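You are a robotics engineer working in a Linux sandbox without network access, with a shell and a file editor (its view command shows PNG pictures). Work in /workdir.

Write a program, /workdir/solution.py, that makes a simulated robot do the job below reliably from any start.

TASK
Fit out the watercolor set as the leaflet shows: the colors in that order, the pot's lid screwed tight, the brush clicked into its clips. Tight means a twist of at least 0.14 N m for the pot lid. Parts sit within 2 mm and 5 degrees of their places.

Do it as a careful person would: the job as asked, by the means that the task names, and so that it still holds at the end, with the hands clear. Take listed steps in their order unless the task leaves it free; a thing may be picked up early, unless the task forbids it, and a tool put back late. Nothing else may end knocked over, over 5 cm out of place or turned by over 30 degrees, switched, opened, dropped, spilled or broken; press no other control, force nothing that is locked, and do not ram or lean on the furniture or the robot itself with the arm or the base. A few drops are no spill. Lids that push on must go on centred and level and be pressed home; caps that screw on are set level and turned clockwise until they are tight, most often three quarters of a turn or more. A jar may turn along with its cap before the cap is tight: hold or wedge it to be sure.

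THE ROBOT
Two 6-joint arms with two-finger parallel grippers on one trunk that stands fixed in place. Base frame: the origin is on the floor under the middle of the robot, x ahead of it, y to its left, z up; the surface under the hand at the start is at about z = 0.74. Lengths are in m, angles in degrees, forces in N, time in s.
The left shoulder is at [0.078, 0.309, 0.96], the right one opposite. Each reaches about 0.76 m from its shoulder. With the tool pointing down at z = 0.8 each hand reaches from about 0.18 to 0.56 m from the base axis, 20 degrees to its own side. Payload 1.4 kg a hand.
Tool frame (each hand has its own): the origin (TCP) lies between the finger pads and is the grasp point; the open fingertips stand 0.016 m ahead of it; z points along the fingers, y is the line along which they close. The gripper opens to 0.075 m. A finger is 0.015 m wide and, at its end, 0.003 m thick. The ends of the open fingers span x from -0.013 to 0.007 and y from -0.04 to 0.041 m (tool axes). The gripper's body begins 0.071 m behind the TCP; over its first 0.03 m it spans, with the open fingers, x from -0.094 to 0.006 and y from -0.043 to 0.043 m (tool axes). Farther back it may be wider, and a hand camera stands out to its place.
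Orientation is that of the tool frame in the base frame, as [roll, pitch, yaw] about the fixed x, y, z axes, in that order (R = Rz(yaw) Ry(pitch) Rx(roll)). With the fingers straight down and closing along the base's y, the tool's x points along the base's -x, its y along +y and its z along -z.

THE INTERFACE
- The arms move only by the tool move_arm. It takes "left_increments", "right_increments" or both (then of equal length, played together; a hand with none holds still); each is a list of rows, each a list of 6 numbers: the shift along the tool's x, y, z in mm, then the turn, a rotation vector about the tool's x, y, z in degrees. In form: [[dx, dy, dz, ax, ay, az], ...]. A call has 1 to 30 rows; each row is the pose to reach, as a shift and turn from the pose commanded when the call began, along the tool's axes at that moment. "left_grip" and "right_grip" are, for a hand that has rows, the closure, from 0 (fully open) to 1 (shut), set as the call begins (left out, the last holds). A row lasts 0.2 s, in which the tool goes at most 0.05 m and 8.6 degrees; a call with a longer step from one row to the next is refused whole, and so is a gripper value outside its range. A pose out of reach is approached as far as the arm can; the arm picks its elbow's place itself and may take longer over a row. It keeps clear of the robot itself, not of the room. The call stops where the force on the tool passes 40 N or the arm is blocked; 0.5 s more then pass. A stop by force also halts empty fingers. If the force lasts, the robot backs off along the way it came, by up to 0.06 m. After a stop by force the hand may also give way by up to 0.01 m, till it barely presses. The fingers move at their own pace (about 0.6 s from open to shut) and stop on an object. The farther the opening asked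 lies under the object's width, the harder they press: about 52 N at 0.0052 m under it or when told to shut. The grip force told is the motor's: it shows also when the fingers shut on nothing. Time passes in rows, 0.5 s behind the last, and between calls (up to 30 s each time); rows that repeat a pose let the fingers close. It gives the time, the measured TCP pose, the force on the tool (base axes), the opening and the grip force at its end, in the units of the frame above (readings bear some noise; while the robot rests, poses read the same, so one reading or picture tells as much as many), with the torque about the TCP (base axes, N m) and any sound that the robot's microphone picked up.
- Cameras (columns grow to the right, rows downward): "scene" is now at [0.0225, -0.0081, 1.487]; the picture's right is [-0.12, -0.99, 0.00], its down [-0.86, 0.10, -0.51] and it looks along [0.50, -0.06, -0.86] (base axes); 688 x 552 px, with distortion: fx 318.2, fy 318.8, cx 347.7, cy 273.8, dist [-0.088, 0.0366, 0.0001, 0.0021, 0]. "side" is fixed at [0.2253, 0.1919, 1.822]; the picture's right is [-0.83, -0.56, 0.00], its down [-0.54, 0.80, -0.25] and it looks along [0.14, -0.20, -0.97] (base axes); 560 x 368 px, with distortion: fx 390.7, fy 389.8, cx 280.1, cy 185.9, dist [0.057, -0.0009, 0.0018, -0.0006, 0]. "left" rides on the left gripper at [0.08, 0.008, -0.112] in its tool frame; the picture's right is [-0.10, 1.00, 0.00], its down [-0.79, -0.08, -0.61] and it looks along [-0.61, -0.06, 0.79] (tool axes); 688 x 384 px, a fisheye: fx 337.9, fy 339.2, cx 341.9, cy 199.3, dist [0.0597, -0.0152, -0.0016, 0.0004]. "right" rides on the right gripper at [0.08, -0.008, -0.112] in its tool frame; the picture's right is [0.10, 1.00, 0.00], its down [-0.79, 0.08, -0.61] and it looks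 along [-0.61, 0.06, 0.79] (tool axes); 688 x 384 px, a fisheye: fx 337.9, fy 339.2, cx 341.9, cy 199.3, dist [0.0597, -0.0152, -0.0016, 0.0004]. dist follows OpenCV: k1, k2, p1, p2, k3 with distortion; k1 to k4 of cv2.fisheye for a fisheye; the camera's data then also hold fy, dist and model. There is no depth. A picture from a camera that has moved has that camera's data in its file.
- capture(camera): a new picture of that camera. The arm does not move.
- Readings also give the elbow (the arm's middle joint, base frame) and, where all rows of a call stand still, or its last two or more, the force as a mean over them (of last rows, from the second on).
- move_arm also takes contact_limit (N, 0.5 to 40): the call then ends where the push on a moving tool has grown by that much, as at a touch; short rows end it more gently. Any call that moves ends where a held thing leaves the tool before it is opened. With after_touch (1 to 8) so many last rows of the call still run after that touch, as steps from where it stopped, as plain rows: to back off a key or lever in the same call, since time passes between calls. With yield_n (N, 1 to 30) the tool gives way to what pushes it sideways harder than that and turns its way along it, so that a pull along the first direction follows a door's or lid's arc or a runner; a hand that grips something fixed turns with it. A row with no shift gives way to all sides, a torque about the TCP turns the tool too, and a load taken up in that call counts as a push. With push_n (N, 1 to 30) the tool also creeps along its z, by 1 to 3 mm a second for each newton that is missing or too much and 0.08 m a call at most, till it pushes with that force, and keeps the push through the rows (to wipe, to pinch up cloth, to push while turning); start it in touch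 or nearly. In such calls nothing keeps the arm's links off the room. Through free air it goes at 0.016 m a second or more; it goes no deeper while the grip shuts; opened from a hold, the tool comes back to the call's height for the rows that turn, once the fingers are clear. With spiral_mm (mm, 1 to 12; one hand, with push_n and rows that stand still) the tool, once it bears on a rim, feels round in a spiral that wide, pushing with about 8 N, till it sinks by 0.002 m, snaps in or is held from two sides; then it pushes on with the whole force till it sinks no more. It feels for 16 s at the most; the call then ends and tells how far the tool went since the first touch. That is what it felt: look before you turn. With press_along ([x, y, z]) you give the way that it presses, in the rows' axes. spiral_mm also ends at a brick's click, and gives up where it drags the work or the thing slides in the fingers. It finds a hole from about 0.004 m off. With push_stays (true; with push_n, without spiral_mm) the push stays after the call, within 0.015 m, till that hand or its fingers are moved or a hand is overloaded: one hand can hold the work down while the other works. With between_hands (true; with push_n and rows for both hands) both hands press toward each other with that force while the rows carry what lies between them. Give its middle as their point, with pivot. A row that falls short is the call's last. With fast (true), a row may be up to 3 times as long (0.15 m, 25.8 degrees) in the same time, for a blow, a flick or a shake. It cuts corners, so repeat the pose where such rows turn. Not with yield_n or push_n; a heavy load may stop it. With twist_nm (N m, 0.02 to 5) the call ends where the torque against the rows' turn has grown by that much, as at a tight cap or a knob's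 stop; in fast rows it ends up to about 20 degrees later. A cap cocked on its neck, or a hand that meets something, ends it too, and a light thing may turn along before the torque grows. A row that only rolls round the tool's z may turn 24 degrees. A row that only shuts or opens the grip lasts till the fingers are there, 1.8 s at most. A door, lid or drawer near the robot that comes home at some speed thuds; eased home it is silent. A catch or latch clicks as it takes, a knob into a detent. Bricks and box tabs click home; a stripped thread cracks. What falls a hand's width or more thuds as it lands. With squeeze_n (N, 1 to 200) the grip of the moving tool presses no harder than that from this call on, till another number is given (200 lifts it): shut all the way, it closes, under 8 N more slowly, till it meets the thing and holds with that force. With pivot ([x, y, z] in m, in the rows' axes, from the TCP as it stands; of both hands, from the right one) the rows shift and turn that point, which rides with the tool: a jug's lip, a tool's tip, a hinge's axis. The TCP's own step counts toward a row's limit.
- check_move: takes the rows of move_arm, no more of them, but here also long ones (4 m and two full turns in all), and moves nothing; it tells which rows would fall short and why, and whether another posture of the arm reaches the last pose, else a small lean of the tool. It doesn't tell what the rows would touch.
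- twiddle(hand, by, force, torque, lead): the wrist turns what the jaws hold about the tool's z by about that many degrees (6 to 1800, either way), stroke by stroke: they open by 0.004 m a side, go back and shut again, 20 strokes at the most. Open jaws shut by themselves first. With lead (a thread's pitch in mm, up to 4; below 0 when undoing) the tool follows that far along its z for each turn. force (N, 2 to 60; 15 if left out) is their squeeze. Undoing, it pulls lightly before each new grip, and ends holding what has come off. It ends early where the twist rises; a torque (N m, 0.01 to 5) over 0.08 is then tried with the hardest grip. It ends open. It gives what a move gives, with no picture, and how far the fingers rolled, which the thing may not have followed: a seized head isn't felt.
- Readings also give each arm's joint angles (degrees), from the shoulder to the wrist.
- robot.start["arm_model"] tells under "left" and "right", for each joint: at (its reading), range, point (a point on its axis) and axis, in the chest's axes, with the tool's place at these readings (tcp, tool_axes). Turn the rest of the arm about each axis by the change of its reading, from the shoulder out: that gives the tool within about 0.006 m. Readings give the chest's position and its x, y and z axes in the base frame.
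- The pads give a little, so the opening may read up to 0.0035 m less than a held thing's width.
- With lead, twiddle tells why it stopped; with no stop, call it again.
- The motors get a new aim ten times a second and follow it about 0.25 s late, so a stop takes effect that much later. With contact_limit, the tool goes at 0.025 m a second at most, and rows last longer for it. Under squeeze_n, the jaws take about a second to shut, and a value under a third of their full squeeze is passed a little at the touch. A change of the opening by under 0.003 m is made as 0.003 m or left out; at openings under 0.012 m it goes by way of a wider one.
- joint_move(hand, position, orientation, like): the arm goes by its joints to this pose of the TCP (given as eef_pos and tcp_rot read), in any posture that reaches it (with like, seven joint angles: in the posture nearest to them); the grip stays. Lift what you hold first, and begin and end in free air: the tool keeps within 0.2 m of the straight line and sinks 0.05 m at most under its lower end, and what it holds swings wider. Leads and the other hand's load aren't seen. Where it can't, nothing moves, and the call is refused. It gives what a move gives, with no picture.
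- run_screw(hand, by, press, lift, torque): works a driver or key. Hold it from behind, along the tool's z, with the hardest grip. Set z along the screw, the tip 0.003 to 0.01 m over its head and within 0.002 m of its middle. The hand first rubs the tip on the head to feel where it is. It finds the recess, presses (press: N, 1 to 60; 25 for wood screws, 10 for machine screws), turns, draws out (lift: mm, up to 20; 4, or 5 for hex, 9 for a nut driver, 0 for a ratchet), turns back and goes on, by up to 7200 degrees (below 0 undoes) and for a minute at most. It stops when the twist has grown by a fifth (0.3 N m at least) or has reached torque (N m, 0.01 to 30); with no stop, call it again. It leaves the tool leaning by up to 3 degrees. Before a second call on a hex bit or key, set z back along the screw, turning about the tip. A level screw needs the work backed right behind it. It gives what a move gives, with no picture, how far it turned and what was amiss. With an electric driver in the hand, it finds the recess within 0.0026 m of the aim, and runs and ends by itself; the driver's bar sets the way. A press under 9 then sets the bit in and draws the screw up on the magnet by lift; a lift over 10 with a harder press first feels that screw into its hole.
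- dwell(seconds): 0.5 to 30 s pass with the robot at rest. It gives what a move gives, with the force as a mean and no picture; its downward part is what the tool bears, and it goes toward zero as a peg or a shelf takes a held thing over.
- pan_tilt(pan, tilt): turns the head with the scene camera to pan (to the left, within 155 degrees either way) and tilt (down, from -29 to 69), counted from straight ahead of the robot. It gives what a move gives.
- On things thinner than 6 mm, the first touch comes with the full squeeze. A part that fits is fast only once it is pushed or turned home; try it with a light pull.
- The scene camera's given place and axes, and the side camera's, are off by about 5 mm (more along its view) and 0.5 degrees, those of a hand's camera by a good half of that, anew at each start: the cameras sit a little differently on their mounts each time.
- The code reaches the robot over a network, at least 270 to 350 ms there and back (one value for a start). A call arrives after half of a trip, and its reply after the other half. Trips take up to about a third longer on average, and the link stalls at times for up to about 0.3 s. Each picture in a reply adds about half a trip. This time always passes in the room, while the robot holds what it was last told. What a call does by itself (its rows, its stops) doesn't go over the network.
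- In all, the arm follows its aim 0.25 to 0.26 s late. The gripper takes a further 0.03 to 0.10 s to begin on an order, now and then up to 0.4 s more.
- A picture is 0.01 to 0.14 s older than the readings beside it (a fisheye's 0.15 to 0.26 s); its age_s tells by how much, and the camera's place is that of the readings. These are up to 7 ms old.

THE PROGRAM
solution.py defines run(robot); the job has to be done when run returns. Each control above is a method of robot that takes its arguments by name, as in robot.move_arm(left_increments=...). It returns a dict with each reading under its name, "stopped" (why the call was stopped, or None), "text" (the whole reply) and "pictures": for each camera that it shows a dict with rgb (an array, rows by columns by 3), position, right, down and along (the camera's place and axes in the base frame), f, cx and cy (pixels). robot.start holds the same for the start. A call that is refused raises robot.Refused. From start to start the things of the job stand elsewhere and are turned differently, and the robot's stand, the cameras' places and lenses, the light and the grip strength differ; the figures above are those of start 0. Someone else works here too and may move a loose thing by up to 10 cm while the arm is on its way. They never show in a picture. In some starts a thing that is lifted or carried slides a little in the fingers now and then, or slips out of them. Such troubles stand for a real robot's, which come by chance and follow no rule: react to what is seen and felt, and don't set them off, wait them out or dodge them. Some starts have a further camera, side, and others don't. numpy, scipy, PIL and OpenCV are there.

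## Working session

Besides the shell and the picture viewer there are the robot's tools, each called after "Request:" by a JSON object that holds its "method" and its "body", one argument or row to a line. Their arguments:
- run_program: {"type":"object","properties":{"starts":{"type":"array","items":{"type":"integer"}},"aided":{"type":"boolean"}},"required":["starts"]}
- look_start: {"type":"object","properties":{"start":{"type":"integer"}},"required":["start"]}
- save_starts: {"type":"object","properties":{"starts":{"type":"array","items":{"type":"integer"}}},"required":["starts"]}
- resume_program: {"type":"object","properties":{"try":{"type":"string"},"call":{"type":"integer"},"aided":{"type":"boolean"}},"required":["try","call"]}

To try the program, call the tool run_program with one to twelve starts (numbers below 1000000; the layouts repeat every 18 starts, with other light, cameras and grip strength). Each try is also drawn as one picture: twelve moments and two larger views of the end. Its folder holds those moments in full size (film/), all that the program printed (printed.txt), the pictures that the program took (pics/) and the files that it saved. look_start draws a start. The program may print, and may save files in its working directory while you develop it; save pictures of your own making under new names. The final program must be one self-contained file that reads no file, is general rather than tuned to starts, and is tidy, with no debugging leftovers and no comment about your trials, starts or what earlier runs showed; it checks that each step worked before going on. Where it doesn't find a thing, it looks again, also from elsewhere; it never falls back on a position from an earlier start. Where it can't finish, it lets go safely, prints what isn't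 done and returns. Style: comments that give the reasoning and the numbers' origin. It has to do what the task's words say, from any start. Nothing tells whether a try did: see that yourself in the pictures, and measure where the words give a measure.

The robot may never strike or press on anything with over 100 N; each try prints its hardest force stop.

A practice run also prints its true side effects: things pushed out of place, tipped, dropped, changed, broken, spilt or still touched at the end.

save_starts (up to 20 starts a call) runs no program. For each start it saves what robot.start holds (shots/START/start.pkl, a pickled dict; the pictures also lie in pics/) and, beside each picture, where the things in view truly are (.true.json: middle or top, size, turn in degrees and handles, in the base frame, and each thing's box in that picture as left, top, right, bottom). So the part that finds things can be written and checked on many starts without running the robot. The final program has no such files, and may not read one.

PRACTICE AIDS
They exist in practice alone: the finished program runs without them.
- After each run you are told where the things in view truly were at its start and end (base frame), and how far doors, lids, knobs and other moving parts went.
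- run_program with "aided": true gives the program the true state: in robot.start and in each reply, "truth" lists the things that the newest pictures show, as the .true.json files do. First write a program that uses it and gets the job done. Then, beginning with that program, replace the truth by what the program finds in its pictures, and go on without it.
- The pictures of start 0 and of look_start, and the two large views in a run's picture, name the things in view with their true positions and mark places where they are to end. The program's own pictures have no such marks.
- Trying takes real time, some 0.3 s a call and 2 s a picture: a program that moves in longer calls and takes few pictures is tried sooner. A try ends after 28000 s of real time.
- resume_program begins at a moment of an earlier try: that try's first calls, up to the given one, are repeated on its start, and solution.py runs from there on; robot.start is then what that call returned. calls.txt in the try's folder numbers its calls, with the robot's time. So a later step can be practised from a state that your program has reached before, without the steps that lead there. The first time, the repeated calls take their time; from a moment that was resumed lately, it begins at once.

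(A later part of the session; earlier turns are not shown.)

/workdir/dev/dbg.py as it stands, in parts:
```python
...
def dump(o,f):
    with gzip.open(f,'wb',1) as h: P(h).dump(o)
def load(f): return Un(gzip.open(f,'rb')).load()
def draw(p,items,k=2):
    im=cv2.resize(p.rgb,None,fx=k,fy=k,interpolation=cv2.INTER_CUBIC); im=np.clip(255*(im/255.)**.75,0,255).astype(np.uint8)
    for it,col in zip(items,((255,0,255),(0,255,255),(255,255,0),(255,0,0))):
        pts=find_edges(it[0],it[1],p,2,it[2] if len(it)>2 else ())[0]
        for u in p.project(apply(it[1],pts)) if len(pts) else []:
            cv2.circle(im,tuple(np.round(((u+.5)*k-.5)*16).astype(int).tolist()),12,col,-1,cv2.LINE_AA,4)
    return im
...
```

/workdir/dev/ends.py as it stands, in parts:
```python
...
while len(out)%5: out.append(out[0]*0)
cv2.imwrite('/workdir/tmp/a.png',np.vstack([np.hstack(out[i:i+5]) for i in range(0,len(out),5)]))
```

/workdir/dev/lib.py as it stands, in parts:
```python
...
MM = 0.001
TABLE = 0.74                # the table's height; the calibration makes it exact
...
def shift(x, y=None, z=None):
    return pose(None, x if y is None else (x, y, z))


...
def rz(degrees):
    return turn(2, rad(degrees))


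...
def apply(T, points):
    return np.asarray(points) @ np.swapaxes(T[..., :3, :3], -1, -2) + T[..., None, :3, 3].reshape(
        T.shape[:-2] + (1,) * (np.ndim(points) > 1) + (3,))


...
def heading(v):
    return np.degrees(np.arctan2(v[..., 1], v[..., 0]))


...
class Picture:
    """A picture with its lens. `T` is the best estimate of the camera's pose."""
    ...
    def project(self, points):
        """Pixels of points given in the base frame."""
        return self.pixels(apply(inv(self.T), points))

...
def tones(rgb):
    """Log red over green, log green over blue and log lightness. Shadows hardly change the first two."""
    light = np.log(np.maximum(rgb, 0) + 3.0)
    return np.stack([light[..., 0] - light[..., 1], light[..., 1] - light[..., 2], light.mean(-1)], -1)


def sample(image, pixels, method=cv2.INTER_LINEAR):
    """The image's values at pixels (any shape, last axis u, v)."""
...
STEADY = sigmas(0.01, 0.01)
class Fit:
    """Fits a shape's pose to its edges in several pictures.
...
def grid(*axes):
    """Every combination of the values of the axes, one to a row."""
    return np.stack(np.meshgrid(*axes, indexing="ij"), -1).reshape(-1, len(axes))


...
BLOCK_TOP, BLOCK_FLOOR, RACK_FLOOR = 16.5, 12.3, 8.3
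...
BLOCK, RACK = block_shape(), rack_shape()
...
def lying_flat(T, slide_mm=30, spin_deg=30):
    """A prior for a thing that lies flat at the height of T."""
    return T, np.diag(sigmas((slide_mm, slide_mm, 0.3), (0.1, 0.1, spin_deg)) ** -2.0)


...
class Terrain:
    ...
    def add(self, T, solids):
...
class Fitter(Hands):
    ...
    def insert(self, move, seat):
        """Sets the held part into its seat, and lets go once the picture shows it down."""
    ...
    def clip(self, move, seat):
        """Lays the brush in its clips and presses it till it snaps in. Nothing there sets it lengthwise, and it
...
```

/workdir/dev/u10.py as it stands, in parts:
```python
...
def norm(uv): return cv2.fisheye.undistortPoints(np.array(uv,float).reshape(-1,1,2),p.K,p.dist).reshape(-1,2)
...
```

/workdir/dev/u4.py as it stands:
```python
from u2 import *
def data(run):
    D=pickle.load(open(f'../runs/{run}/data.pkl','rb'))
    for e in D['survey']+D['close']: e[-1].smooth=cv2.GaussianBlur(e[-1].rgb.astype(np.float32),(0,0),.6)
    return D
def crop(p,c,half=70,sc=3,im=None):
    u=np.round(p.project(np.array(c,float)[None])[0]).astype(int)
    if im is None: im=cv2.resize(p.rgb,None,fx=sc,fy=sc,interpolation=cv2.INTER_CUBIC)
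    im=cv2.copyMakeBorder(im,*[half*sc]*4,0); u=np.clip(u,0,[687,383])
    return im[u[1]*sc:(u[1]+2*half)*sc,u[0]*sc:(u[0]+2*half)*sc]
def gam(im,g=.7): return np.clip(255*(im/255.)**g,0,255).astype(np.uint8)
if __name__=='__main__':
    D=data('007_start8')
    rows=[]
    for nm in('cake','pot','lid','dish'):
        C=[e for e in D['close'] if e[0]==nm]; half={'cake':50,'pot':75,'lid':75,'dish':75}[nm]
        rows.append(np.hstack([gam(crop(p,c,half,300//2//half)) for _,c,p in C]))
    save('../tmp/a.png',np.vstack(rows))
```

Request:
{"method": "save_starts", "body": {
  "starts": [1000,1001,1002,1003,1004,1005,1006,1007,1008,1009,1010,1011,1012,1013,1014,1015,1016,1017,1027,1045]
}}

```text
shots/1000: start.pkl, pics/000_scene.true.json, pics/000_right.true.json, pics/000_left.true.json, pics/000_side.true.json
shots/1001: start.pkl, pics/000_scene.true.json, pics/000_right.true.json, pics/000_left.true.json, pics/000_side.true.json
shots/1002: start.pkl, pics/000_scene.true.json, pics/000_right.true.json, pics/000_left.true.json, pics/000_side.true.json
shots/1003: start.pkl, pics/000_scene.true.json, pics/000_right.true.json, pics/000_left.true.json, pics/000_side.true.json
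shots/1004: start.pkl, pics/000_scene.true.json, pics/000_right.true.json, pics/000_left.true.json, pics/000_side.true.json
shots/1005: start.pkl, pics/000_scene.true.json, pics/000_right.true.json, pics/000_left.true.json, pics/000_side.true.json
shots/1006: start.pkl, pics/000_scene.true.json, pics/000_right.true.json, pics/000_left.true.json, pics/000_side.true.json
shots/1007: start.pkl, pics/000_scene.true.json, pics/000_right.true.json, pics/000_left.true.json, pics/000_side.true.json
shots/1008: start.pkl, pics/000_scene.true.json, pics/000_right.true.json, pics/000_left.true.json, pics/000_side.true.json
shots/1009: start.pkl, pics/000_scene.true.json, pics/000_right.true.json, pics/000_left.true.json, pics/000_side.true.json
shots/1010: start.pkl, pics/000_scene.true.json, pics/000_right.true.json, pics/000_left.true.json, pics/000_side.true.json
shots/1011: start.pkl, pics/000_scene.true.json, pics/000_right.true.json, pics/000_left.true.json, pics/000_side.true.json
shots/1012: start.pkl, pics/000_scene.true.json, pics/000_right.true.json, pics/000_left.true.json, pics/000_side.true.json
shots/1013: start.pkl, pics/000_scene.true.json, pics/000_right.true.json, pics/000_left.true.json, pics/000_side.true.json
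shots/1014: start.pkl, pics/000_scene.true.json, pics/000_right.true.json, pics/000_left.true.json, pics/000_side.true.json
shots/1015: start.pkl, pics/000_scene.true.json, pics/000_right.true.json, pics/000_left.true.json, pics/000_side.true.json
shots/1016: start.pkl, pics/000_scene.true.json, pics/000_right.true.json, pics/000_left.true.json, pics/000_side.true.json
shots/1017: start.pkl, pics/000_scene.true.json, pics/000_right.true.json, pics/000_left.true.json, pics/000_side.true.json
shots/1027: start.pkl, pics/000_scene.true.json, pics/000_right.true.json, pics/000_left.true.json, pics/000_side.true.json
shots/1045: start.pkl, pics/000_scene.true.json, pics/000_right.true.json, pics/000_left.true.json, pics/000_side.true.json
```

```bash
cd /workdir && cat dev/u10.py; python - <<'E'
import json
print(json.load(open('shots/1001/pics/000_scene.true.json')))
print(json.load(open('shots/1001/pics/000_scene.json')))
E
ls runs/*/pics/00[1-9]_scene.png | wc -l; ls runs/*/pics/*_scene.png | wc -l
```

```text
from u4 import *
class FakeRobot:
    def __init__(s,start): s.start=start
import glob
ims=[]
for d in sorted(glob.glob('../runs/00[78]_*')):
    L=kin0.readlog(d); S=kin0.shots(d); b=Bench(FakeRobot(L[0][2])); sc=load(S[0][2],'scene',0)
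    b.block=block_in_scene(sc).T; b.fixed=furnishings(sc); out=[]
    for arm in b.arms:
        arm.note(L[2][2]); ter=b.unexplored(); P,q=b.viewpoints(arm,b.block[:3,3],ter,(0.21, 0.25, 0.29, 0.33), (-15, 0, 10, 20, 30, 40))
        out.append((len(P),sum(route(arm,T,ter) is None for T in P[::3]),np.degrees(np.ptp(q,axis=0)).round()))
    print(d[8:],out)
    o=sample(sc.smooth,sc.project(grid(Terrain.XS,Terrain.YS,[TABLE]))).reshape(500,-1,3); o[...,0]+=120*(b.fixed.heights>1); o[...,2]+=120*(abs(b.fixed.heights-.81)<.01)
    ims.append(np.clip(o,0,255).astype(np.uint8)[::-3,::-3])
D=data('008_start13'); c,p=D['close'][0]
u=np.round(p.project(c[None])[0]).astype(int)
def back(x,y): return np.array([u[0]+130-(x-1066)/533*260,u[1]+130-(y-650)/533*260])-.5
def norm(uv): return cv2.fisheye.undistortPoints(np.array(uv,float).reshape(-1,1,2),p.K,p.dist).reshape(-1,2)
H=cv2.getPerspectiveTransform(np.float32([(-105,80),(105,80),(105,-80),(-105,-80)]),norm([back(1288,889),back(1457,905),back(1443,1039),back(1269,1020)]).astype(np.float32))
P=grid(np.arange(100,-100,-.4),np.arange(-125,125,.25))[:,::-1]; n=cv2.perspectiveTransform(P[None],H)[0]
im=gam(np.clip(sample(p.smooth,p.pixels(np.c_[n,np.ones(len(n))]),cv2.INTER_CUBIC),0,255).reshape(500,1000,3)); im[::5,20::40]=(0,0,255)
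top=np.vstack([np.hstack(ims[:6]),np.hstack(ims[6:])]); save('../tmp/a.png',np.vstack([top,cv2.copyMakeBorder(im,0,0,0,top.shape[1]-1000,0)]))
{'time_s': 0.0, 'things': [{'name': 'paint set block', 'centre': [0.37, -0.006, 0.755], 'size': [0.21, 0.16, 0.03], 'yaw': -78.0, 'tilt': 0, 'foot_top_z': [0.74, 0.769], 'box': [335, 247, 417, 305]}, {'name': 'pan rack', 'centre': [0.38, 0.286, 0.754], 'size': [0.106, 0.038, 0.013], 'yaw': 77.0, 'tilt': 0, 'foot_top_z': [0.748, 0.761], 'box': [254, 245, 293, 270]}, {'name': 'pan rack', 'centre': [0.345, 0.159, 0.754], 'size': [0.106, 0.038, 0.013], 'yaw': 175.0, 'tilt': 0, 'foot_top_z': [0.748, 0.761], 'box': [302, 255, 326, 293]}, {'name': 'watercolor cake', 'centre': [0.316, 0.227, 0.755], 'size': [0.019, 0.03, 0.014], 'yaw': -93.0, 'tilt': 0, 'foot_top_z': [0.748, 0.762], 'box': [283, 274, 293, 286]}, {'name': 'watercolor cake', 'centre': [0.254, 0.408, 0.747], 'size': [0.019, 0.03, 0.014], 'yaw': -27.0, 'tilt': 0, 'foot_top_z': [0.74, 0.754], 'box': [214, 286, 228, 299]}, {'name': 'watercolor cake', 'centre': [0.316, 0.279, 0.755], 'size': [0.019, 0.03, 0.014], 'yaw': -87.0, 'tilt': 0, 'foot_top_z': [0.748, 0.762], 'box': [266, 271, 275, 283]}, {'name': 'watercolor cake', 'centre': [0.22, 0.072, 0.747], 'size': [0.019, 0.03, 0.014], 'yaw': -50.0, 'tilt': 0, 'foot_top_z': [0.74, 0.754], 'box': [332, 315, 344, 329]}, {'name': 'watercolor cake', 'centre': [0.534, 0.2, 0.747], 'size': [0.019, 0.03, 0.014], 'yaw': -104.0, 'tilt': 0, 'foot_top_z': [0.74, 0.754], 'box': [309, 213, 319, 224]}, {'name': 'watercolor cake', 'centre': [0.242, 0.303, 0.755], 'size': [0.019, 0.03, 0.014], 'yaw': 53.0, 'tilt': 0, 'foot_top_z': [0.748, 0.762], 'box': [247, 294, 261, 308]}, {'name': 'watercolor cake', 'centre': [0.319, 0.368, 0.753], 'size': [0.019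, 0.03, 0.014], 'yaw': -172.0, 'tilt': 27, 'foot_top_z': [0.74, 0.767], 'box': [234, 268, 246, 277]}, {'name': 'watercolor cake', 'centre': [0.204, -0.059, 0.747], 'size': [0.019, 0.03, 0.014], 'yaw': 108.0, 'tilt': 0, 'foot_top_z': [0.74, 0.754], 'box': [383, 328, 393, 341]}, {'name': 'water pot', 'centre': [0.526, 0.122, 0.763], 'size': [0.038, 0.038, 0.046], 'yaw': 97.0, 'tilt': 0, 'foot_top_z': [0.74, 0.786], 'box': [332, 211, 344, 229]}, {'name': 'mixing dish', 'centre': [0.331, -0.214, 0.757], 'size': [0.048, 0.048, 0.019], 'yaw': -85.0, 'tilt': 0, 'foot_top_z': [0.748, 0.767], 'box': [442, 286, 460, 304]}, {'name': 'pot lid', 'centre': [0.435, -0.35, 0.754], 'size': [0.043, 0.043, 0.013], 'yaw': -27.0, 'tilt': 0, 'foot_top_z': [0.748, 0.761], 'box': [489, 260, 505, 275]}, {'name': 'travel brush', 'centre': [0.282, -0.266, 0.761], 'size': [0.14, 0.01, 0.01], 'yaw': -82.0, 'tilt': 7, 'foot_top_z': [0.755, 0.766], 'box': [444, 313, 498, 317]}, {'name': 'pan board', 'centre': [0.35, 0.253, 0.744], 'size': [0.22, 0.27, 0.008], 'yaw': -90.0, 'tilt': 0, 'foot_top_z': [0.74, 0.748], 'box': [232, 225, 329, 321]}]}
{'position': [0.0158, 0.0095, 1.481], 'right': [0.1523, -0.9883, 0.0], 'down': [-0.8939, -0.1378, -0.4267], 'along': [0.4217, 0.065, -0.9044], 'f': 287.7, 'cx': 347.7, 'cy': 273.8, 'fy': 288.3, 'dist': [-0.088, 0.0366, 0.0001, 0.0021, 0], 'model': 'radial', 'age_s': 0.097}
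104
414
```

```bash
cd /workdir && cat > dev/bs.py <<'E'
import sys,glob,json,pickle
sys.path.insert(0,'/workdir/dev')
from lib import *
np.set_printoptions(precision=2,suppress=True,linewidth=200)
def loadpic(f):
    c=json.load(open(f[:-4]+'.json')); c['rgb']=cv2.imread(f)[:,:,::-1].copy(); return Picture(c)
def cases():
    for f in sorted(glob.glob('/workdir/shots/*/pics/000_scene.png')):
        t=[t for t in json.load(open(f[:-4]+'.true.json'))['things'] if 'block' in t['name']]
        yield f,(t[0] if t else None)
    seen=set()
    for f in sorted(glob.glob('/workdir/runs/*/pics/00[1-9]_scene.png')):
        k=f.split('/')[-3].split('_')[1]
        if k in seen: continue
        seen.add(k); yield f,None
def cands(picture):
    cell = 5 * MM
    xs, ys = np.arange(0.12, 0.9, cell), np.arange(-0.5, 0.5, cell)
    plan = tones(sample(picture.smooth, picture.project(grid(xs, ys, [TABLE + BLOCK_TOP * MM])))).reshape(len(xs), -1, 3)
    base=np.median(plan[plan[..., 0] < np.percentile(plan[..., 0], 25)], 0)
    plan = plan - base
    wood = ((plan[..., 0] > 0.2) & (plan[..., 1] > 0)) * (1 + np.clip(plan[..., 2], -0.6, 0.6))
    offsets = grid(np.arange(-32, 33) * cell, np.arange(-32, 33) * cell, [0])
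    yaws, maps = np.arange(0, 180, 5), []
    for yaw in yaws:
        beyond = (np.abs(apply(rz(-yaw), offsets)[:, :2]) - (0.105, 0.08)).max(1).reshape(65, 65)
        ring = (beyond > 0) & (beyond < 0.02)
        maps.append(cv2.filter2D(wood, -1, (beyond <= 0) / (beyond <= 0).sum() - ring / ring.sum()))
    best, out = np.max(maps, 0), []
    for _ in range(3):
        i, j = np.unravel_index(best.argmax(), best.shape); sc=best[i,j]
        rough = shift(xs[i], ys[j], TABLE) @ rz(yaws[np.argmax(np.array(maps)[:, i, j])])
        best[max(i - 16, 0):i + 16, max(j - 16, 0):j + 16] = -1
        for T in (rough, rough @ rz(180)):
            f=Fit(BLOCK, T, [picture], lying_flat(T), (4, 3, 2, 2), wobble=STEADY)
            inside=apply(f.T,grid(np.arange(-.095,.1,.01),np.arange(-.07,.075,.01),[BLOCK_TOP*MM]))
            t=np.median(tones(sample(picture.smooth,picture.project(inside))),0)-base
            out.append((f.support,sc,f.T,t,f.seen))
    return out
if __name__=='__main__':
    res=[]
    for f,t in cases():
        o=cands(loadpic(f)); res.append((f,t,o))
        print('/'.join(f.split('/')[-3:-2]),'' if t is None else (t['centre'][:2],t['yaw']))
        print('   ',' | '.join('%.2f/%.2f s%.2f (%3.0f,%4.0f) %s'%(o[k][0],o[k+1][0],o[k][1],*o[k][2][:2,3]*1e3,o[k][3]) for k in (0,2,4)))
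    pickle.dump(res,open('/workdir/tmp/bs.pkl','wb'))
E
time OMP_NUM_THREADS=1 python dev/bs.py > tmp/bs.txt; grep -A1 -E "^(100[0-9]|039_start199)" tmp/bs.txt
```

```text
1000 ([0.554, -0.008], -97.0)
    0.52/0.69 s0.92 (563,  -6) [0.35 0.15 0.26] | 0.20/0.20 s0.72 (514,-496) [0.35 0.61 0.06] | 0.36/0.36 s0.65 (448, 254) [ 0.46  0.15 -0.17]
1001 ([0.37, -0.006], -78.0)
    0.20/0.21 s0.64 (368,-498) [0.29 0.36 0.03] | 0.28/0.61 s0.61 (366,  -8) [ 0.33  0.15 -0.2 ] | 0.16/0.19 s0.58 (384,-260) [ 0.43  0.14 -0.14]
1002 ([0.508, -0.08], 9.0)
    0.74/0.55 s1.07 (511, -79) [0.34 0.17 0.31] | 0.40/0.36 s0.57 (600, -65) [0.32 0.13 0.22] | 0.48/0.44 s0.57 (433, 148) [ 0.44  0.15 -0.25]
1003 ([0.574, 0.015], -90.0)
    0.41/0.56 s0.93 (574,  22) [0.34 0.17 0.28] | 0.38/0.36 s0.51 (488, 253) [ 0.45  0.16 -0.21] | 0.17/0.21 s0.49 (259,-361) [ 0.38  0.16 -0.25]
1004 ([0.448, -0.058], -85.0)
    0.36/0.72 s1.20 (445, -51) [0.35 0.16 0.38] | 0.22/0.24 s0.59 (406,-289) [ 0.45  0.14 -0.14] | 0.31/0.35 s0.58 (341, 196) [ 0.45  0.13 -0.19]
1005 ([0.47, -0.106], -91.0)
    0.42/0.58 s0.82 (478,-101) [0.34 0.15 0.17] | 0.22/0.32 s0.60 (413,-352) [ 0.44  0.14 -0.09] | 0.24/0.28 s0.51 (393, 148) [ 0.44  0.14 -0.24]
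1006 ([0.5, -0.163], -88.0)
    0.50/0.79 s1.14 (500,-151) [0.35 0.16 0.36] | 0.20/0.27 s0.62 (389, 103) [ 0.45  0.14 -0.17] | 0.36/0.37 s0.48 (429,-385) [ 0.44  0.13 -0.23]
1007 ([0.409, -0.101], 15.0)
    0.72/0.40 s0.78 (408,-104) [ 0.35  0.16 -0.17] | 0.21/0.33 s0.61 (399,-351) [ 0.44  0.14 -0.11] | 0.32/0.35 s0.54 (344, 148) [ 0.44  0.14 -0.23]
1008 ([0.464, -0.128], 179.0)
    0.46/0.76 s0.93 (469,-127) [ 0.35  0.16 -0.05] | 0.34/0.35 s0.63 (398, 147) [ 0.45  0.13 -0.18] | 0.22/0.24 s0.48 (472,-345) [ 0.44  0.13 -0.13]
1009 ([0.576, -0.112], -93.0)
    0.49/0.73 s1.17 (576,-101) [0.35 0.15 0.34] | 0.28/0.31 s0.60 (573,-181) [0.35 0.14 0.28] | 0.41/0.42 s0.54 (481, 163) [ 0.45  0.15 -0.23]
--
039_start199 
    0.36/0.49 s1.17 (569,-105) [0.34 0.16 0.32] | 0.31/0.36 s0.57 (558,-340) [ 0.45  0.15 -0.19] | 0.55/0.54 s0.55 (480, 152) [ 0.45  0.14 -0.26]
real	0m18.490s
user	0m18.031s
sys	0m0.151s
```

```bash
cd /workdir && cat > dev/bs2.py <<'E'
from bs import *
res=pickle.load(open('/workdir/tmp/bs.pkl','rb'))
good=[];bad=[]
for f,t,o in res:
    ks=[k for k in range(6) if abs(o[k][3][0]-.345)<.035 and abs(o[k][3][1]-.155)<.05]
    k=max(ks,key=lambda k:o[k][0]) if ks else None
    if k is None: print('none',f); continue
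    d='' if t is None else np.round(o[k][2][:2,3]*1e3-np.array(t['centre'][:2])*1e3)
    yaw='' if t is None else round((heading(o[k][2][:3,0])-t['yaw']+180)%360-180)
    others=[x for x in o if np.linalg.norm(x[2][:2,3]-o[k][2][:2,3])>.12]
    good.append(np.r_[o[k][0],o[k^1][0],o[k][1],o[k][3]]); bad+= [np.r_[x[0],x[1],x[3]] for x in others]
    if o[k][0]<.62 or (t and (abs(d).max()>12 or abs(yaw)>2)): print(f.split('/')[-3],'%.2f %.2f'%(o[k][0],o[k^1][0]),d,yaw,'other %.2f'%max([x[0] for x in others]+[0]), o[k][3])
good=np.array(good);bad=np.array(bad)
print(len(good)); print(np.percentile(good,[0,5,50,95,100],axis=0)); print(np.percentile(bad,[0,5,50,95,100],axis=0))
print(bad[bad[:,2]<.40])
E
cd dev && python bs2.py
```

```text
1 0.30 0.29 [-12.  30.] 90 other 0.23 [0.38 0.17 0.36]
10 0.62 0.40 [2. 1.] 0 other 0.35 [0.35 0.15 0.25]
1001 0.61 0.28 [-1. -4.] 1 other 0.21 [ 0.33  0.15 -0.21]
1003 0.56 0.41 [2. 7.] 1 other 0.38 [0.34 0.17 0.29]
1005 0.58 0.42 [8. 6.] 0 other 0.32 [0.34 0.15 0.18]
1015 0.66 0.45 [-1. 15.] 0 other 0.39 [0.34 0.15 0.13]
1017 0.56 0.39 [-1. -7.] 0 other 0.16 [0.34 0.16 0.32]
1045 0.24 0.24 [-15.  30.] 90 other 0.41 [0.35 0.15 0.33]
13 0.53 0.42 [23.  2.] 0 other 0.24 [0.34 0.17 0.24]
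2 0.57 0.45 [14. -4.] 0 other 0.23 [0.33 0.15 0.07]
5 0.64 0.40 [-16.  11.] 1 other 0.32 [0.34 0.14 0.35]
7 0.28 0.24 [ 4. 39.] -79 other 0.43 [0.34 0.14 0.04]
9 0.33 0.26 [-2. 25.] -10 other 0.30 [0.32 0.11 0.09]
none /workdir/runs/022_start1/pics/004_scene.png
023_start13 0.57 0.34   other 0.36 [0.35 0.16 0.27]
none /workdir/runs/028_start66/pics/004_scene.png
028_start73 0.51 0.34   other 0.49 [0.35 0.15 0.31]
035_start105 0.62 0.43   other 0.35 [0.36 0.17 0.36]
039_start199 0.49 0.36   other 0.55 [0.34 0.16 0.32]
112
[[ 0.24  0.24  0.57  0.32  0.11 -0.24]
 [ 0.52  0.32  0.76  0.34  0.14  0.04]
 [ 0.73  0.46  1.15  0.35  0.16  0.32]
 [ 0.82  0.57  1.23  0.36  0.17  0.37]
 [ 0.85  0.59  1.27  0.38  0.17  0.4 ]]
[[ 0.09  0.44  0.18 -0.11 -0.55]
 [ 0.16  0.49  0.35  0.13 -0.25]
 [ 0.29  0.59  0.45  0.14 -0.17]
 [ 0.41  0.7   0.46  0.7   0.06]
 [ 0.55  0.73  0.47  0.72  0.38]]
[[ 0.16  0.67  0.4   0.16  0.13]
 [ 0.22  0.67  0.4   0.16  0.12]
 [ 0.3   0.69  0.35  0.64 -0.01]
 [ 0.34  0.69  0.35  0.65  0.  ]
 [ 0.2   0.72  0.35  0.61  0.06]
 [ 0.2   0.72  0.35  0.61  0.07]
 [ 0.2   0.64  0.29  0.36  0.03]
 [ 0.21  0.64  0.28  0.3   0.04]
 [ 0.17  0.49  0.38  0.16 -0.25]
 [ 0.21  0.49  0.38  0.16 -0.24]
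 [ 0.09  0.71  0.21 -0.08 -0.38]
 [ 0.14  0.71  0.21 -0.08 -0.32]
 [ 0.32  0.54  0.37  0.67 -0.18]
 [ 0.26  0.54  0.37  0.67 -0.18]
 [ 0.16  0.68  0.28  0.33  0.09]
 [ 0.14  0.68  0.29  0.34  0.09]
 [ 0.33  0.59  0.22 -0.1   0.38]
 [ 0.36  0.59  0.22 -0.11  0.38]
 [ 0.16  0.67  0.18 -0.1  -0.31]
 [ 0.21  0.67  0.18 -0.1  -0.34]
 [ 0.17  0.66  0.38  0.15 -0.03]
 [ 0.22  0.66  0.38  0.15 -0.02]
 [ 0.24  0.55  0.38  0.16 -0.1 ]
 [ 0.21  0.55  0.38  0.16 -0.1 ]
 [ 0.31  0.63  0.35  0.59 -0.26]
 [ 0.32  0.63  0.35  0.6  -0.24]
 [ 0.43  0.52  0.22 -0.09  0.36]
 [ 0.35  0.52  0.22 -0.09  0.35]
 [ 0.27  0.67  0.36  0.7   0.03]
 [ 0.27  0.67  0.36  0.69  0.04]
 [ 0.26  0.67  0.36  0.72 -0.02]
 [ 0.26  0.67  0.36  0.71 -0.02]
 [ 0.27  0.71  0.36  0.69  0.07]
 [ 0.3   0.71  0.36  0.69  0.07]
 [ 0.26  0.68  0.36  0.67  0.01]
 [ 0.3   0.68  0.36  0.68  0.01]
 [ 0.31  0.65  0.36  0.69 -0.02]
 [ 0.32  0.65  0.36  0.69 -0.02]
 [ 0.36  0.71  0.35  0.69 -0.01]
 [ 0.36  0.71  0.35  0.69 -0.01]
 [ 0.31  0.73  0.37  0.71  0.09]
 [ 0.34  0.73  0.37  0.71  0.09]
 [ 0.21  0.71  0.36  0.7   0.1 ]
 [ 0.24  0.71  0.36  0.7   0.1 ]
 [ 0.23  0.69  0.37  0.69  0.04]
 [ 0.26  0.69  0.37  0.69  0.04]
 [ 0.26  0.7   0.36  0.69  0.04]
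 [ 0.31  0.7   0.36  0.68  0.05]
 [ 0.3   0.66  0.36  0.7  -0.01]
 [ 0.27  0.66  0.36  0.7  -0.02]
 [ 0.27  0.7   0.37  0.71  0.04]
 [ 0.23  0.7   0.37  0.71  0.04]
 [ 0.25  0.66  0.36  0.72  0.01]
 [ 0.27  0.66  0.36  0.72  0.02]
 [ 0.29  0.65  0.37  0.68 -0.05]
 [ 0.33  0.65  0.37  0.68 -0.06]
 [ 0.31  0.69  0.37  0.69 -0.  ]
 [ 0.3   0.69  0.37  0.69 -0.01]
 [ 0.25  0.69  0.36  0.69  0.01]
 [ 0.32  0.69  0.36  0.69  0.01]
 [ 0.3   0.63  0.37  0.71 -0.06]
 [ 0.35  0.63  0.37  0.71 -0.06]
 [ 0.23  0.67  0.37  0.72  0.  ]
 [ 0.23  0.67  0.36  0.71  0.  ]
 [ 0.18  0.56  0.39  0.13 -0.04]
 [ 0.23  0.56  0.39  0.13 -0.05]
 [ 0.24  0.67  0.36  0.7   0.03]
 [ 0.23  0.67  0.36  0.7   0.03]
 [ 0.24  0.6   0.39  0.15 -0.  ]
 [ 0.26  0.6   0.39  0.15 -0.  ]
 [ 0.24  0.55  0.39  0.15 -0.08]
 [ 0.25  0.55  0.39  0.15 -0.08]
 [ 0.22  0.72  0.36  0.68  0.08]
 [ 0.26  0.72  0.36  0.68  0.07]
 [ 0.27  0.69  0.37  0.72  0.08]
 [ 0.23  0.69  0.37  0.72  0.08]
 [ 0.31  0.65  0.35  0.68 -0.01]
 [ 0.34  0.65  0.35  0.68 -0.  ]
 [ 0.32  0.71  0.37  0.7   0.03]
 [ 0.33  0.71  0.37  0.7   0.03]
 [ 0.25  0.68  0.38  0.7  -0.  ]
 [ 0.27  0.68  0.38  0.7   0.  ]
 [ 0.26  0.68  0.36  0.7   0.01]
 [ 0.26  0.68  0.36  0.71  0.01]]
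```

```bash
cd /workdir/dev && cat > bs3.py <<'E'
from bs import *
import dbg
res=pickle.load(open('/workdir/tmp/bs.pkl','rb'))
tiles=[]
for f,t,o in res:
    if f.split('/')[-3] in sys.argv[1:]:
        print(f.split('/')[-3],' | '.join('%.2f/%.2f s%.2f (%3.0f,%4.0f) %s'%(o[k][0],o[k+1][0],o[k][1],*o[k][2][:2,3]*1e3,o[k][3]) for k in (0,2,4)))
        p=loadpic(f); k=max((0,1),key=lambda k:o[k][0]); u=p.project(o[k][2][None,:3,3])[0].round().astype(int)
        K=4; im=dbg.draw(p,[(BLOCK,o[k][2])],K); raw=dbg.draw(p,[],K)
        sl=np.s_[max(u[1]-40,0)*K:(u[1]+40)*K,max(u[0]-55,0)*K:(u[0]+55)*K]
        tile=np.vstack([cv2.resize(raw[sl],(440,320)),cv2.resize(im[sl],(440,320))]); cv2.putText(tile,f.split('/')[-3],(5,20),0,.6,(255,0,0),2); tiles.append(tile)
while len(tiles)%3: tiles.append(0*tiles[0])
cv2.imwrite('/workdir/tmp/a.png',np.vstack([np.hstack(tiles[i:i+3]) for i in range(0,len(tiles),3)])[:,:,::-1])
E
python bs3.py 022_start1 028_start66 039_start199 028_start73 1045 7
```

```text
1045 0.24/0.24 s0.98 (561, -82) [0.4 0.2 0.3] | 0.41/0.40 s0.53 (492, 157) [ 0.5  0.1 -0.2] | 0.21/0.24 s0.48 (646, -86) [0.3 0.1 0.3]
7 0.24/0.28 s0.66 (541, -63) [0.3 0.1 0.1] | 0.42/0.40 s0.63 (462, 156) [ 0.5  0.1 -0.2] | 0.43/0.35 s0.52 (894, -26) [ 0.2 -0.1  0.4]
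022_start1 0.55/0.84 s1.17 (578,-109) [0.4 0.2 0.4] | 0.27/0.29 s0.69 (258,-498) [0.4 0.2 0.2] | 0.26/0.27 s0.66 (257,-425) [0.4 0.2 0.2]
028_start66 0.71/0.42 s1.17 (517, -85) [0.3 0.1 0.3] | 0.32/0.32 s0.61 (439, 143) [ 0.4  0.1 -0.2] | 0.21/0.18 s0.56 (530,-355) [ 0.4  0.2 -0.2]
028_start73 0.34/0.51 s1.07 (582,-115) [0.3 0.2 0.3] | 0.31/0.29 s0.55 (580,-356) [ 0.5  0.1 -0.2] | 0.48/0.49 s0.49 (487, 151) [ 0.4  0.1 -0.2]
039_start199 0.36/0.49 s1.17 (569,-105) [0.3 0.2 0.3] | 0.31/0.36 s0.57 (558,-340) [ 0.4  0.1 -0.2] | 0.55/0.54 s0.55 (480, 152) [ 0.4  0.1 -0.3]
```

View /workdir/tmp/a.png

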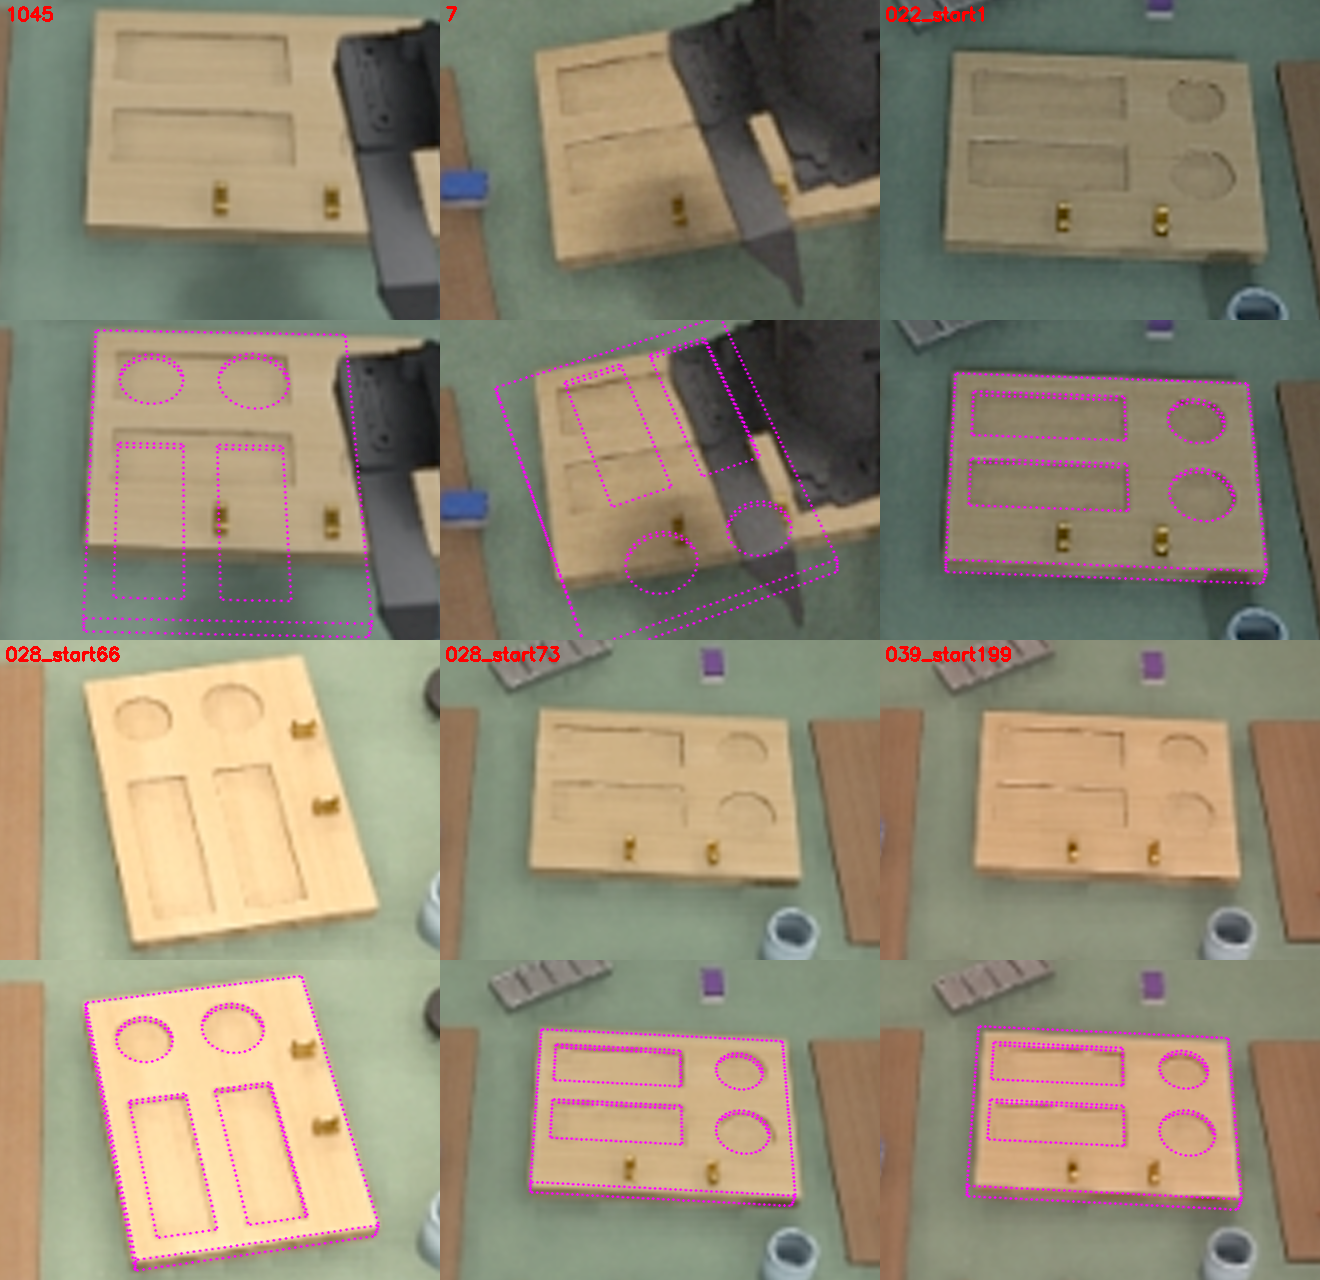

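```bash
cd /workdir/dev && cat > bs4.py <<'E'
from bs import *
res=[]
for f in sorted(glob.glob('/workdir/runs/*/pics/*_scene.png')):
    n=int(f.split('/')[-1].split('_')[0])
    if n==0: continue
    res.append((f,n,cands(loadpic(f))))
pickle.dump(res,open('/workdir/tmp/bs4.pkl','wb'))
rows=[]
for f,n,o in res:
    m=[x[0]+.5*x[1] for x in o]; k=int(np.argmax(m))
    other=max([m[j] for j in range(6) if np.linalg.norm(o[j][2][:2,3]-o[k][2][:2,3])>.03]+[0])
    rows.append((m[k]-other,o[k][0]-o[k^1][0],f.split('/')[-3],n,o[k][0],o[k][1],o[k][3]))
print(len(rows))
for r in sorted(rows,key=lambda r:r[0])[:10]: print('%.2f flip %.2f %s %d sup %.2f sc %.2f %s'%r)
print()
for r in sorted(rows,key=lambda r:r[1])[:8]: print('%.2f flip %.2f %s %d sup %.2f sc %.2f %s'%r)
print()
for r in [r for r in rows if r[3]>200][:20]: print('%.2f flip %.2f %s %d sup %.2f sc %.2f %s'%r)
E
OMP_NUM_THREADS=1 python bs4.py
```

```text
308
0.25 flip 0.12 039_start199 4 sup 0.49 sc 1.17 [0.34 0.16 0.32]
0.25 flip 0.15 039_start199 96 sup 0.49 sc 1.17 [0.34 0.16 0.32]
0.26 flip 0.13 039_start199 36 sup 0.49 sc 1.17 [0.34 0.16 0.32]
0.26 flip 0.16 039_start199 124 sup 0.50 sc 1.17 [0.34 0.16 0.32]
0.27 flip 0.15 039_start199 67 sup 0.50 sc 1.17 [0.34 0.16 0.32]
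0.31 flip 0.18 028_start73 97 sup 0.51 sc 1.07 [0.35 0.15 0.31]
0.32 flip 0.17 028_start73 4 sup 0.51 sc 1.07 [0.35 0.15 0.31]
0.32 flip 0.17 028_start73 51 sup 0.52 sc 1.07 [0.35 0.15 0.32]
0.40 flip 0.23 023_start13 4 sup 0.57 sc 1.08 [0.35 0.16 0.27]
0.40 flip 0.24 023_start13 54 sup 0.58 sc 1.10 [0.35 0.17 0.27]

0.48 flip 0.06 027_start52 228 sup 0.67 sc 0.67 [0.34 0.12 0.23]
0.52 flip 0.09 027_start52 272 sup 0.70 sc 0.67 [0.34 0.12 0.23]
0.63 flip 0.09 027_start52 146 sup 0.60 sc 1.05 [0.35 0.15 0.31]
0.58 flip 0.09 027_start52 739 sup 0.70 sc 0.67 [0.34 0.13 0.12]
0.25 flip 0.12 039_start199 4 sup 0.49 sc 1.17 [0.34 0.16 0.32]
0.26 flip 0.13 039_start199 36 sup 0.49 sc 1.17 [0.34 0.16 0.32]
0.27 flip 0.15 039_start199 67 sup 0.50 sc 1.17 [0.34 0.16 0.32]
0.25 flip 0.15 039_start199 96 sup 0.49 sc 1.17 [0.34 0.16 0.32]

0.75 flip 0.28 023_start1 205 sup 0.85 sc 1.08 [0.38 0.17 0.37]
0.61 flip 0.20 025_start12 473 sup 0.78 sc 0.68 [0.36 0.14 0.01]
0.63 flip 0.22 025_start12 474 sup 0.80 sc 0.68 [0.36 0.15 0.02]
0.53 flip 0.23 025_start12 475 sup 0.80 sc 0.68 [0.36 0.15 0.03]
0.53 flip 0.22 025_start12 476 sup 0.80 sc 0.68 [0.36 0.15 0.03]
0.52 flip 0.23 025_start12 477 sup 0.80 sc 0.68 [0.36 0.15 0.03]
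0.41 flip 0.16 027_start39 713 sup 0.71 sc 0.63 [0.35 0.12 0.13]
0.57 flip 0.31 027_start48 704 sup 0.74 sc 0.80 [0.35 0.14 0.2 ]
0.48 flip 0.06 027_start52 228 sup 0.67 sc 0.67 [0.34 0.12 0.23]
0.52 flip 0.09 027_start52 272 sup 0.70 sc 0.67 [0.34 0.12 0.23]
0.58 flip 0.09 027_start52 739 sup 0.70 sc 0.67 [0.34 0.13 0.12]
0.65 flip 0.27 028_start85 203 sup 0.75 sc 1.09 [0.36 0.16 0.29]
0.67 flip 0.19 037_start103 212 sup 0.70 sc 1.11 [0.36 0.17 0.28]
```

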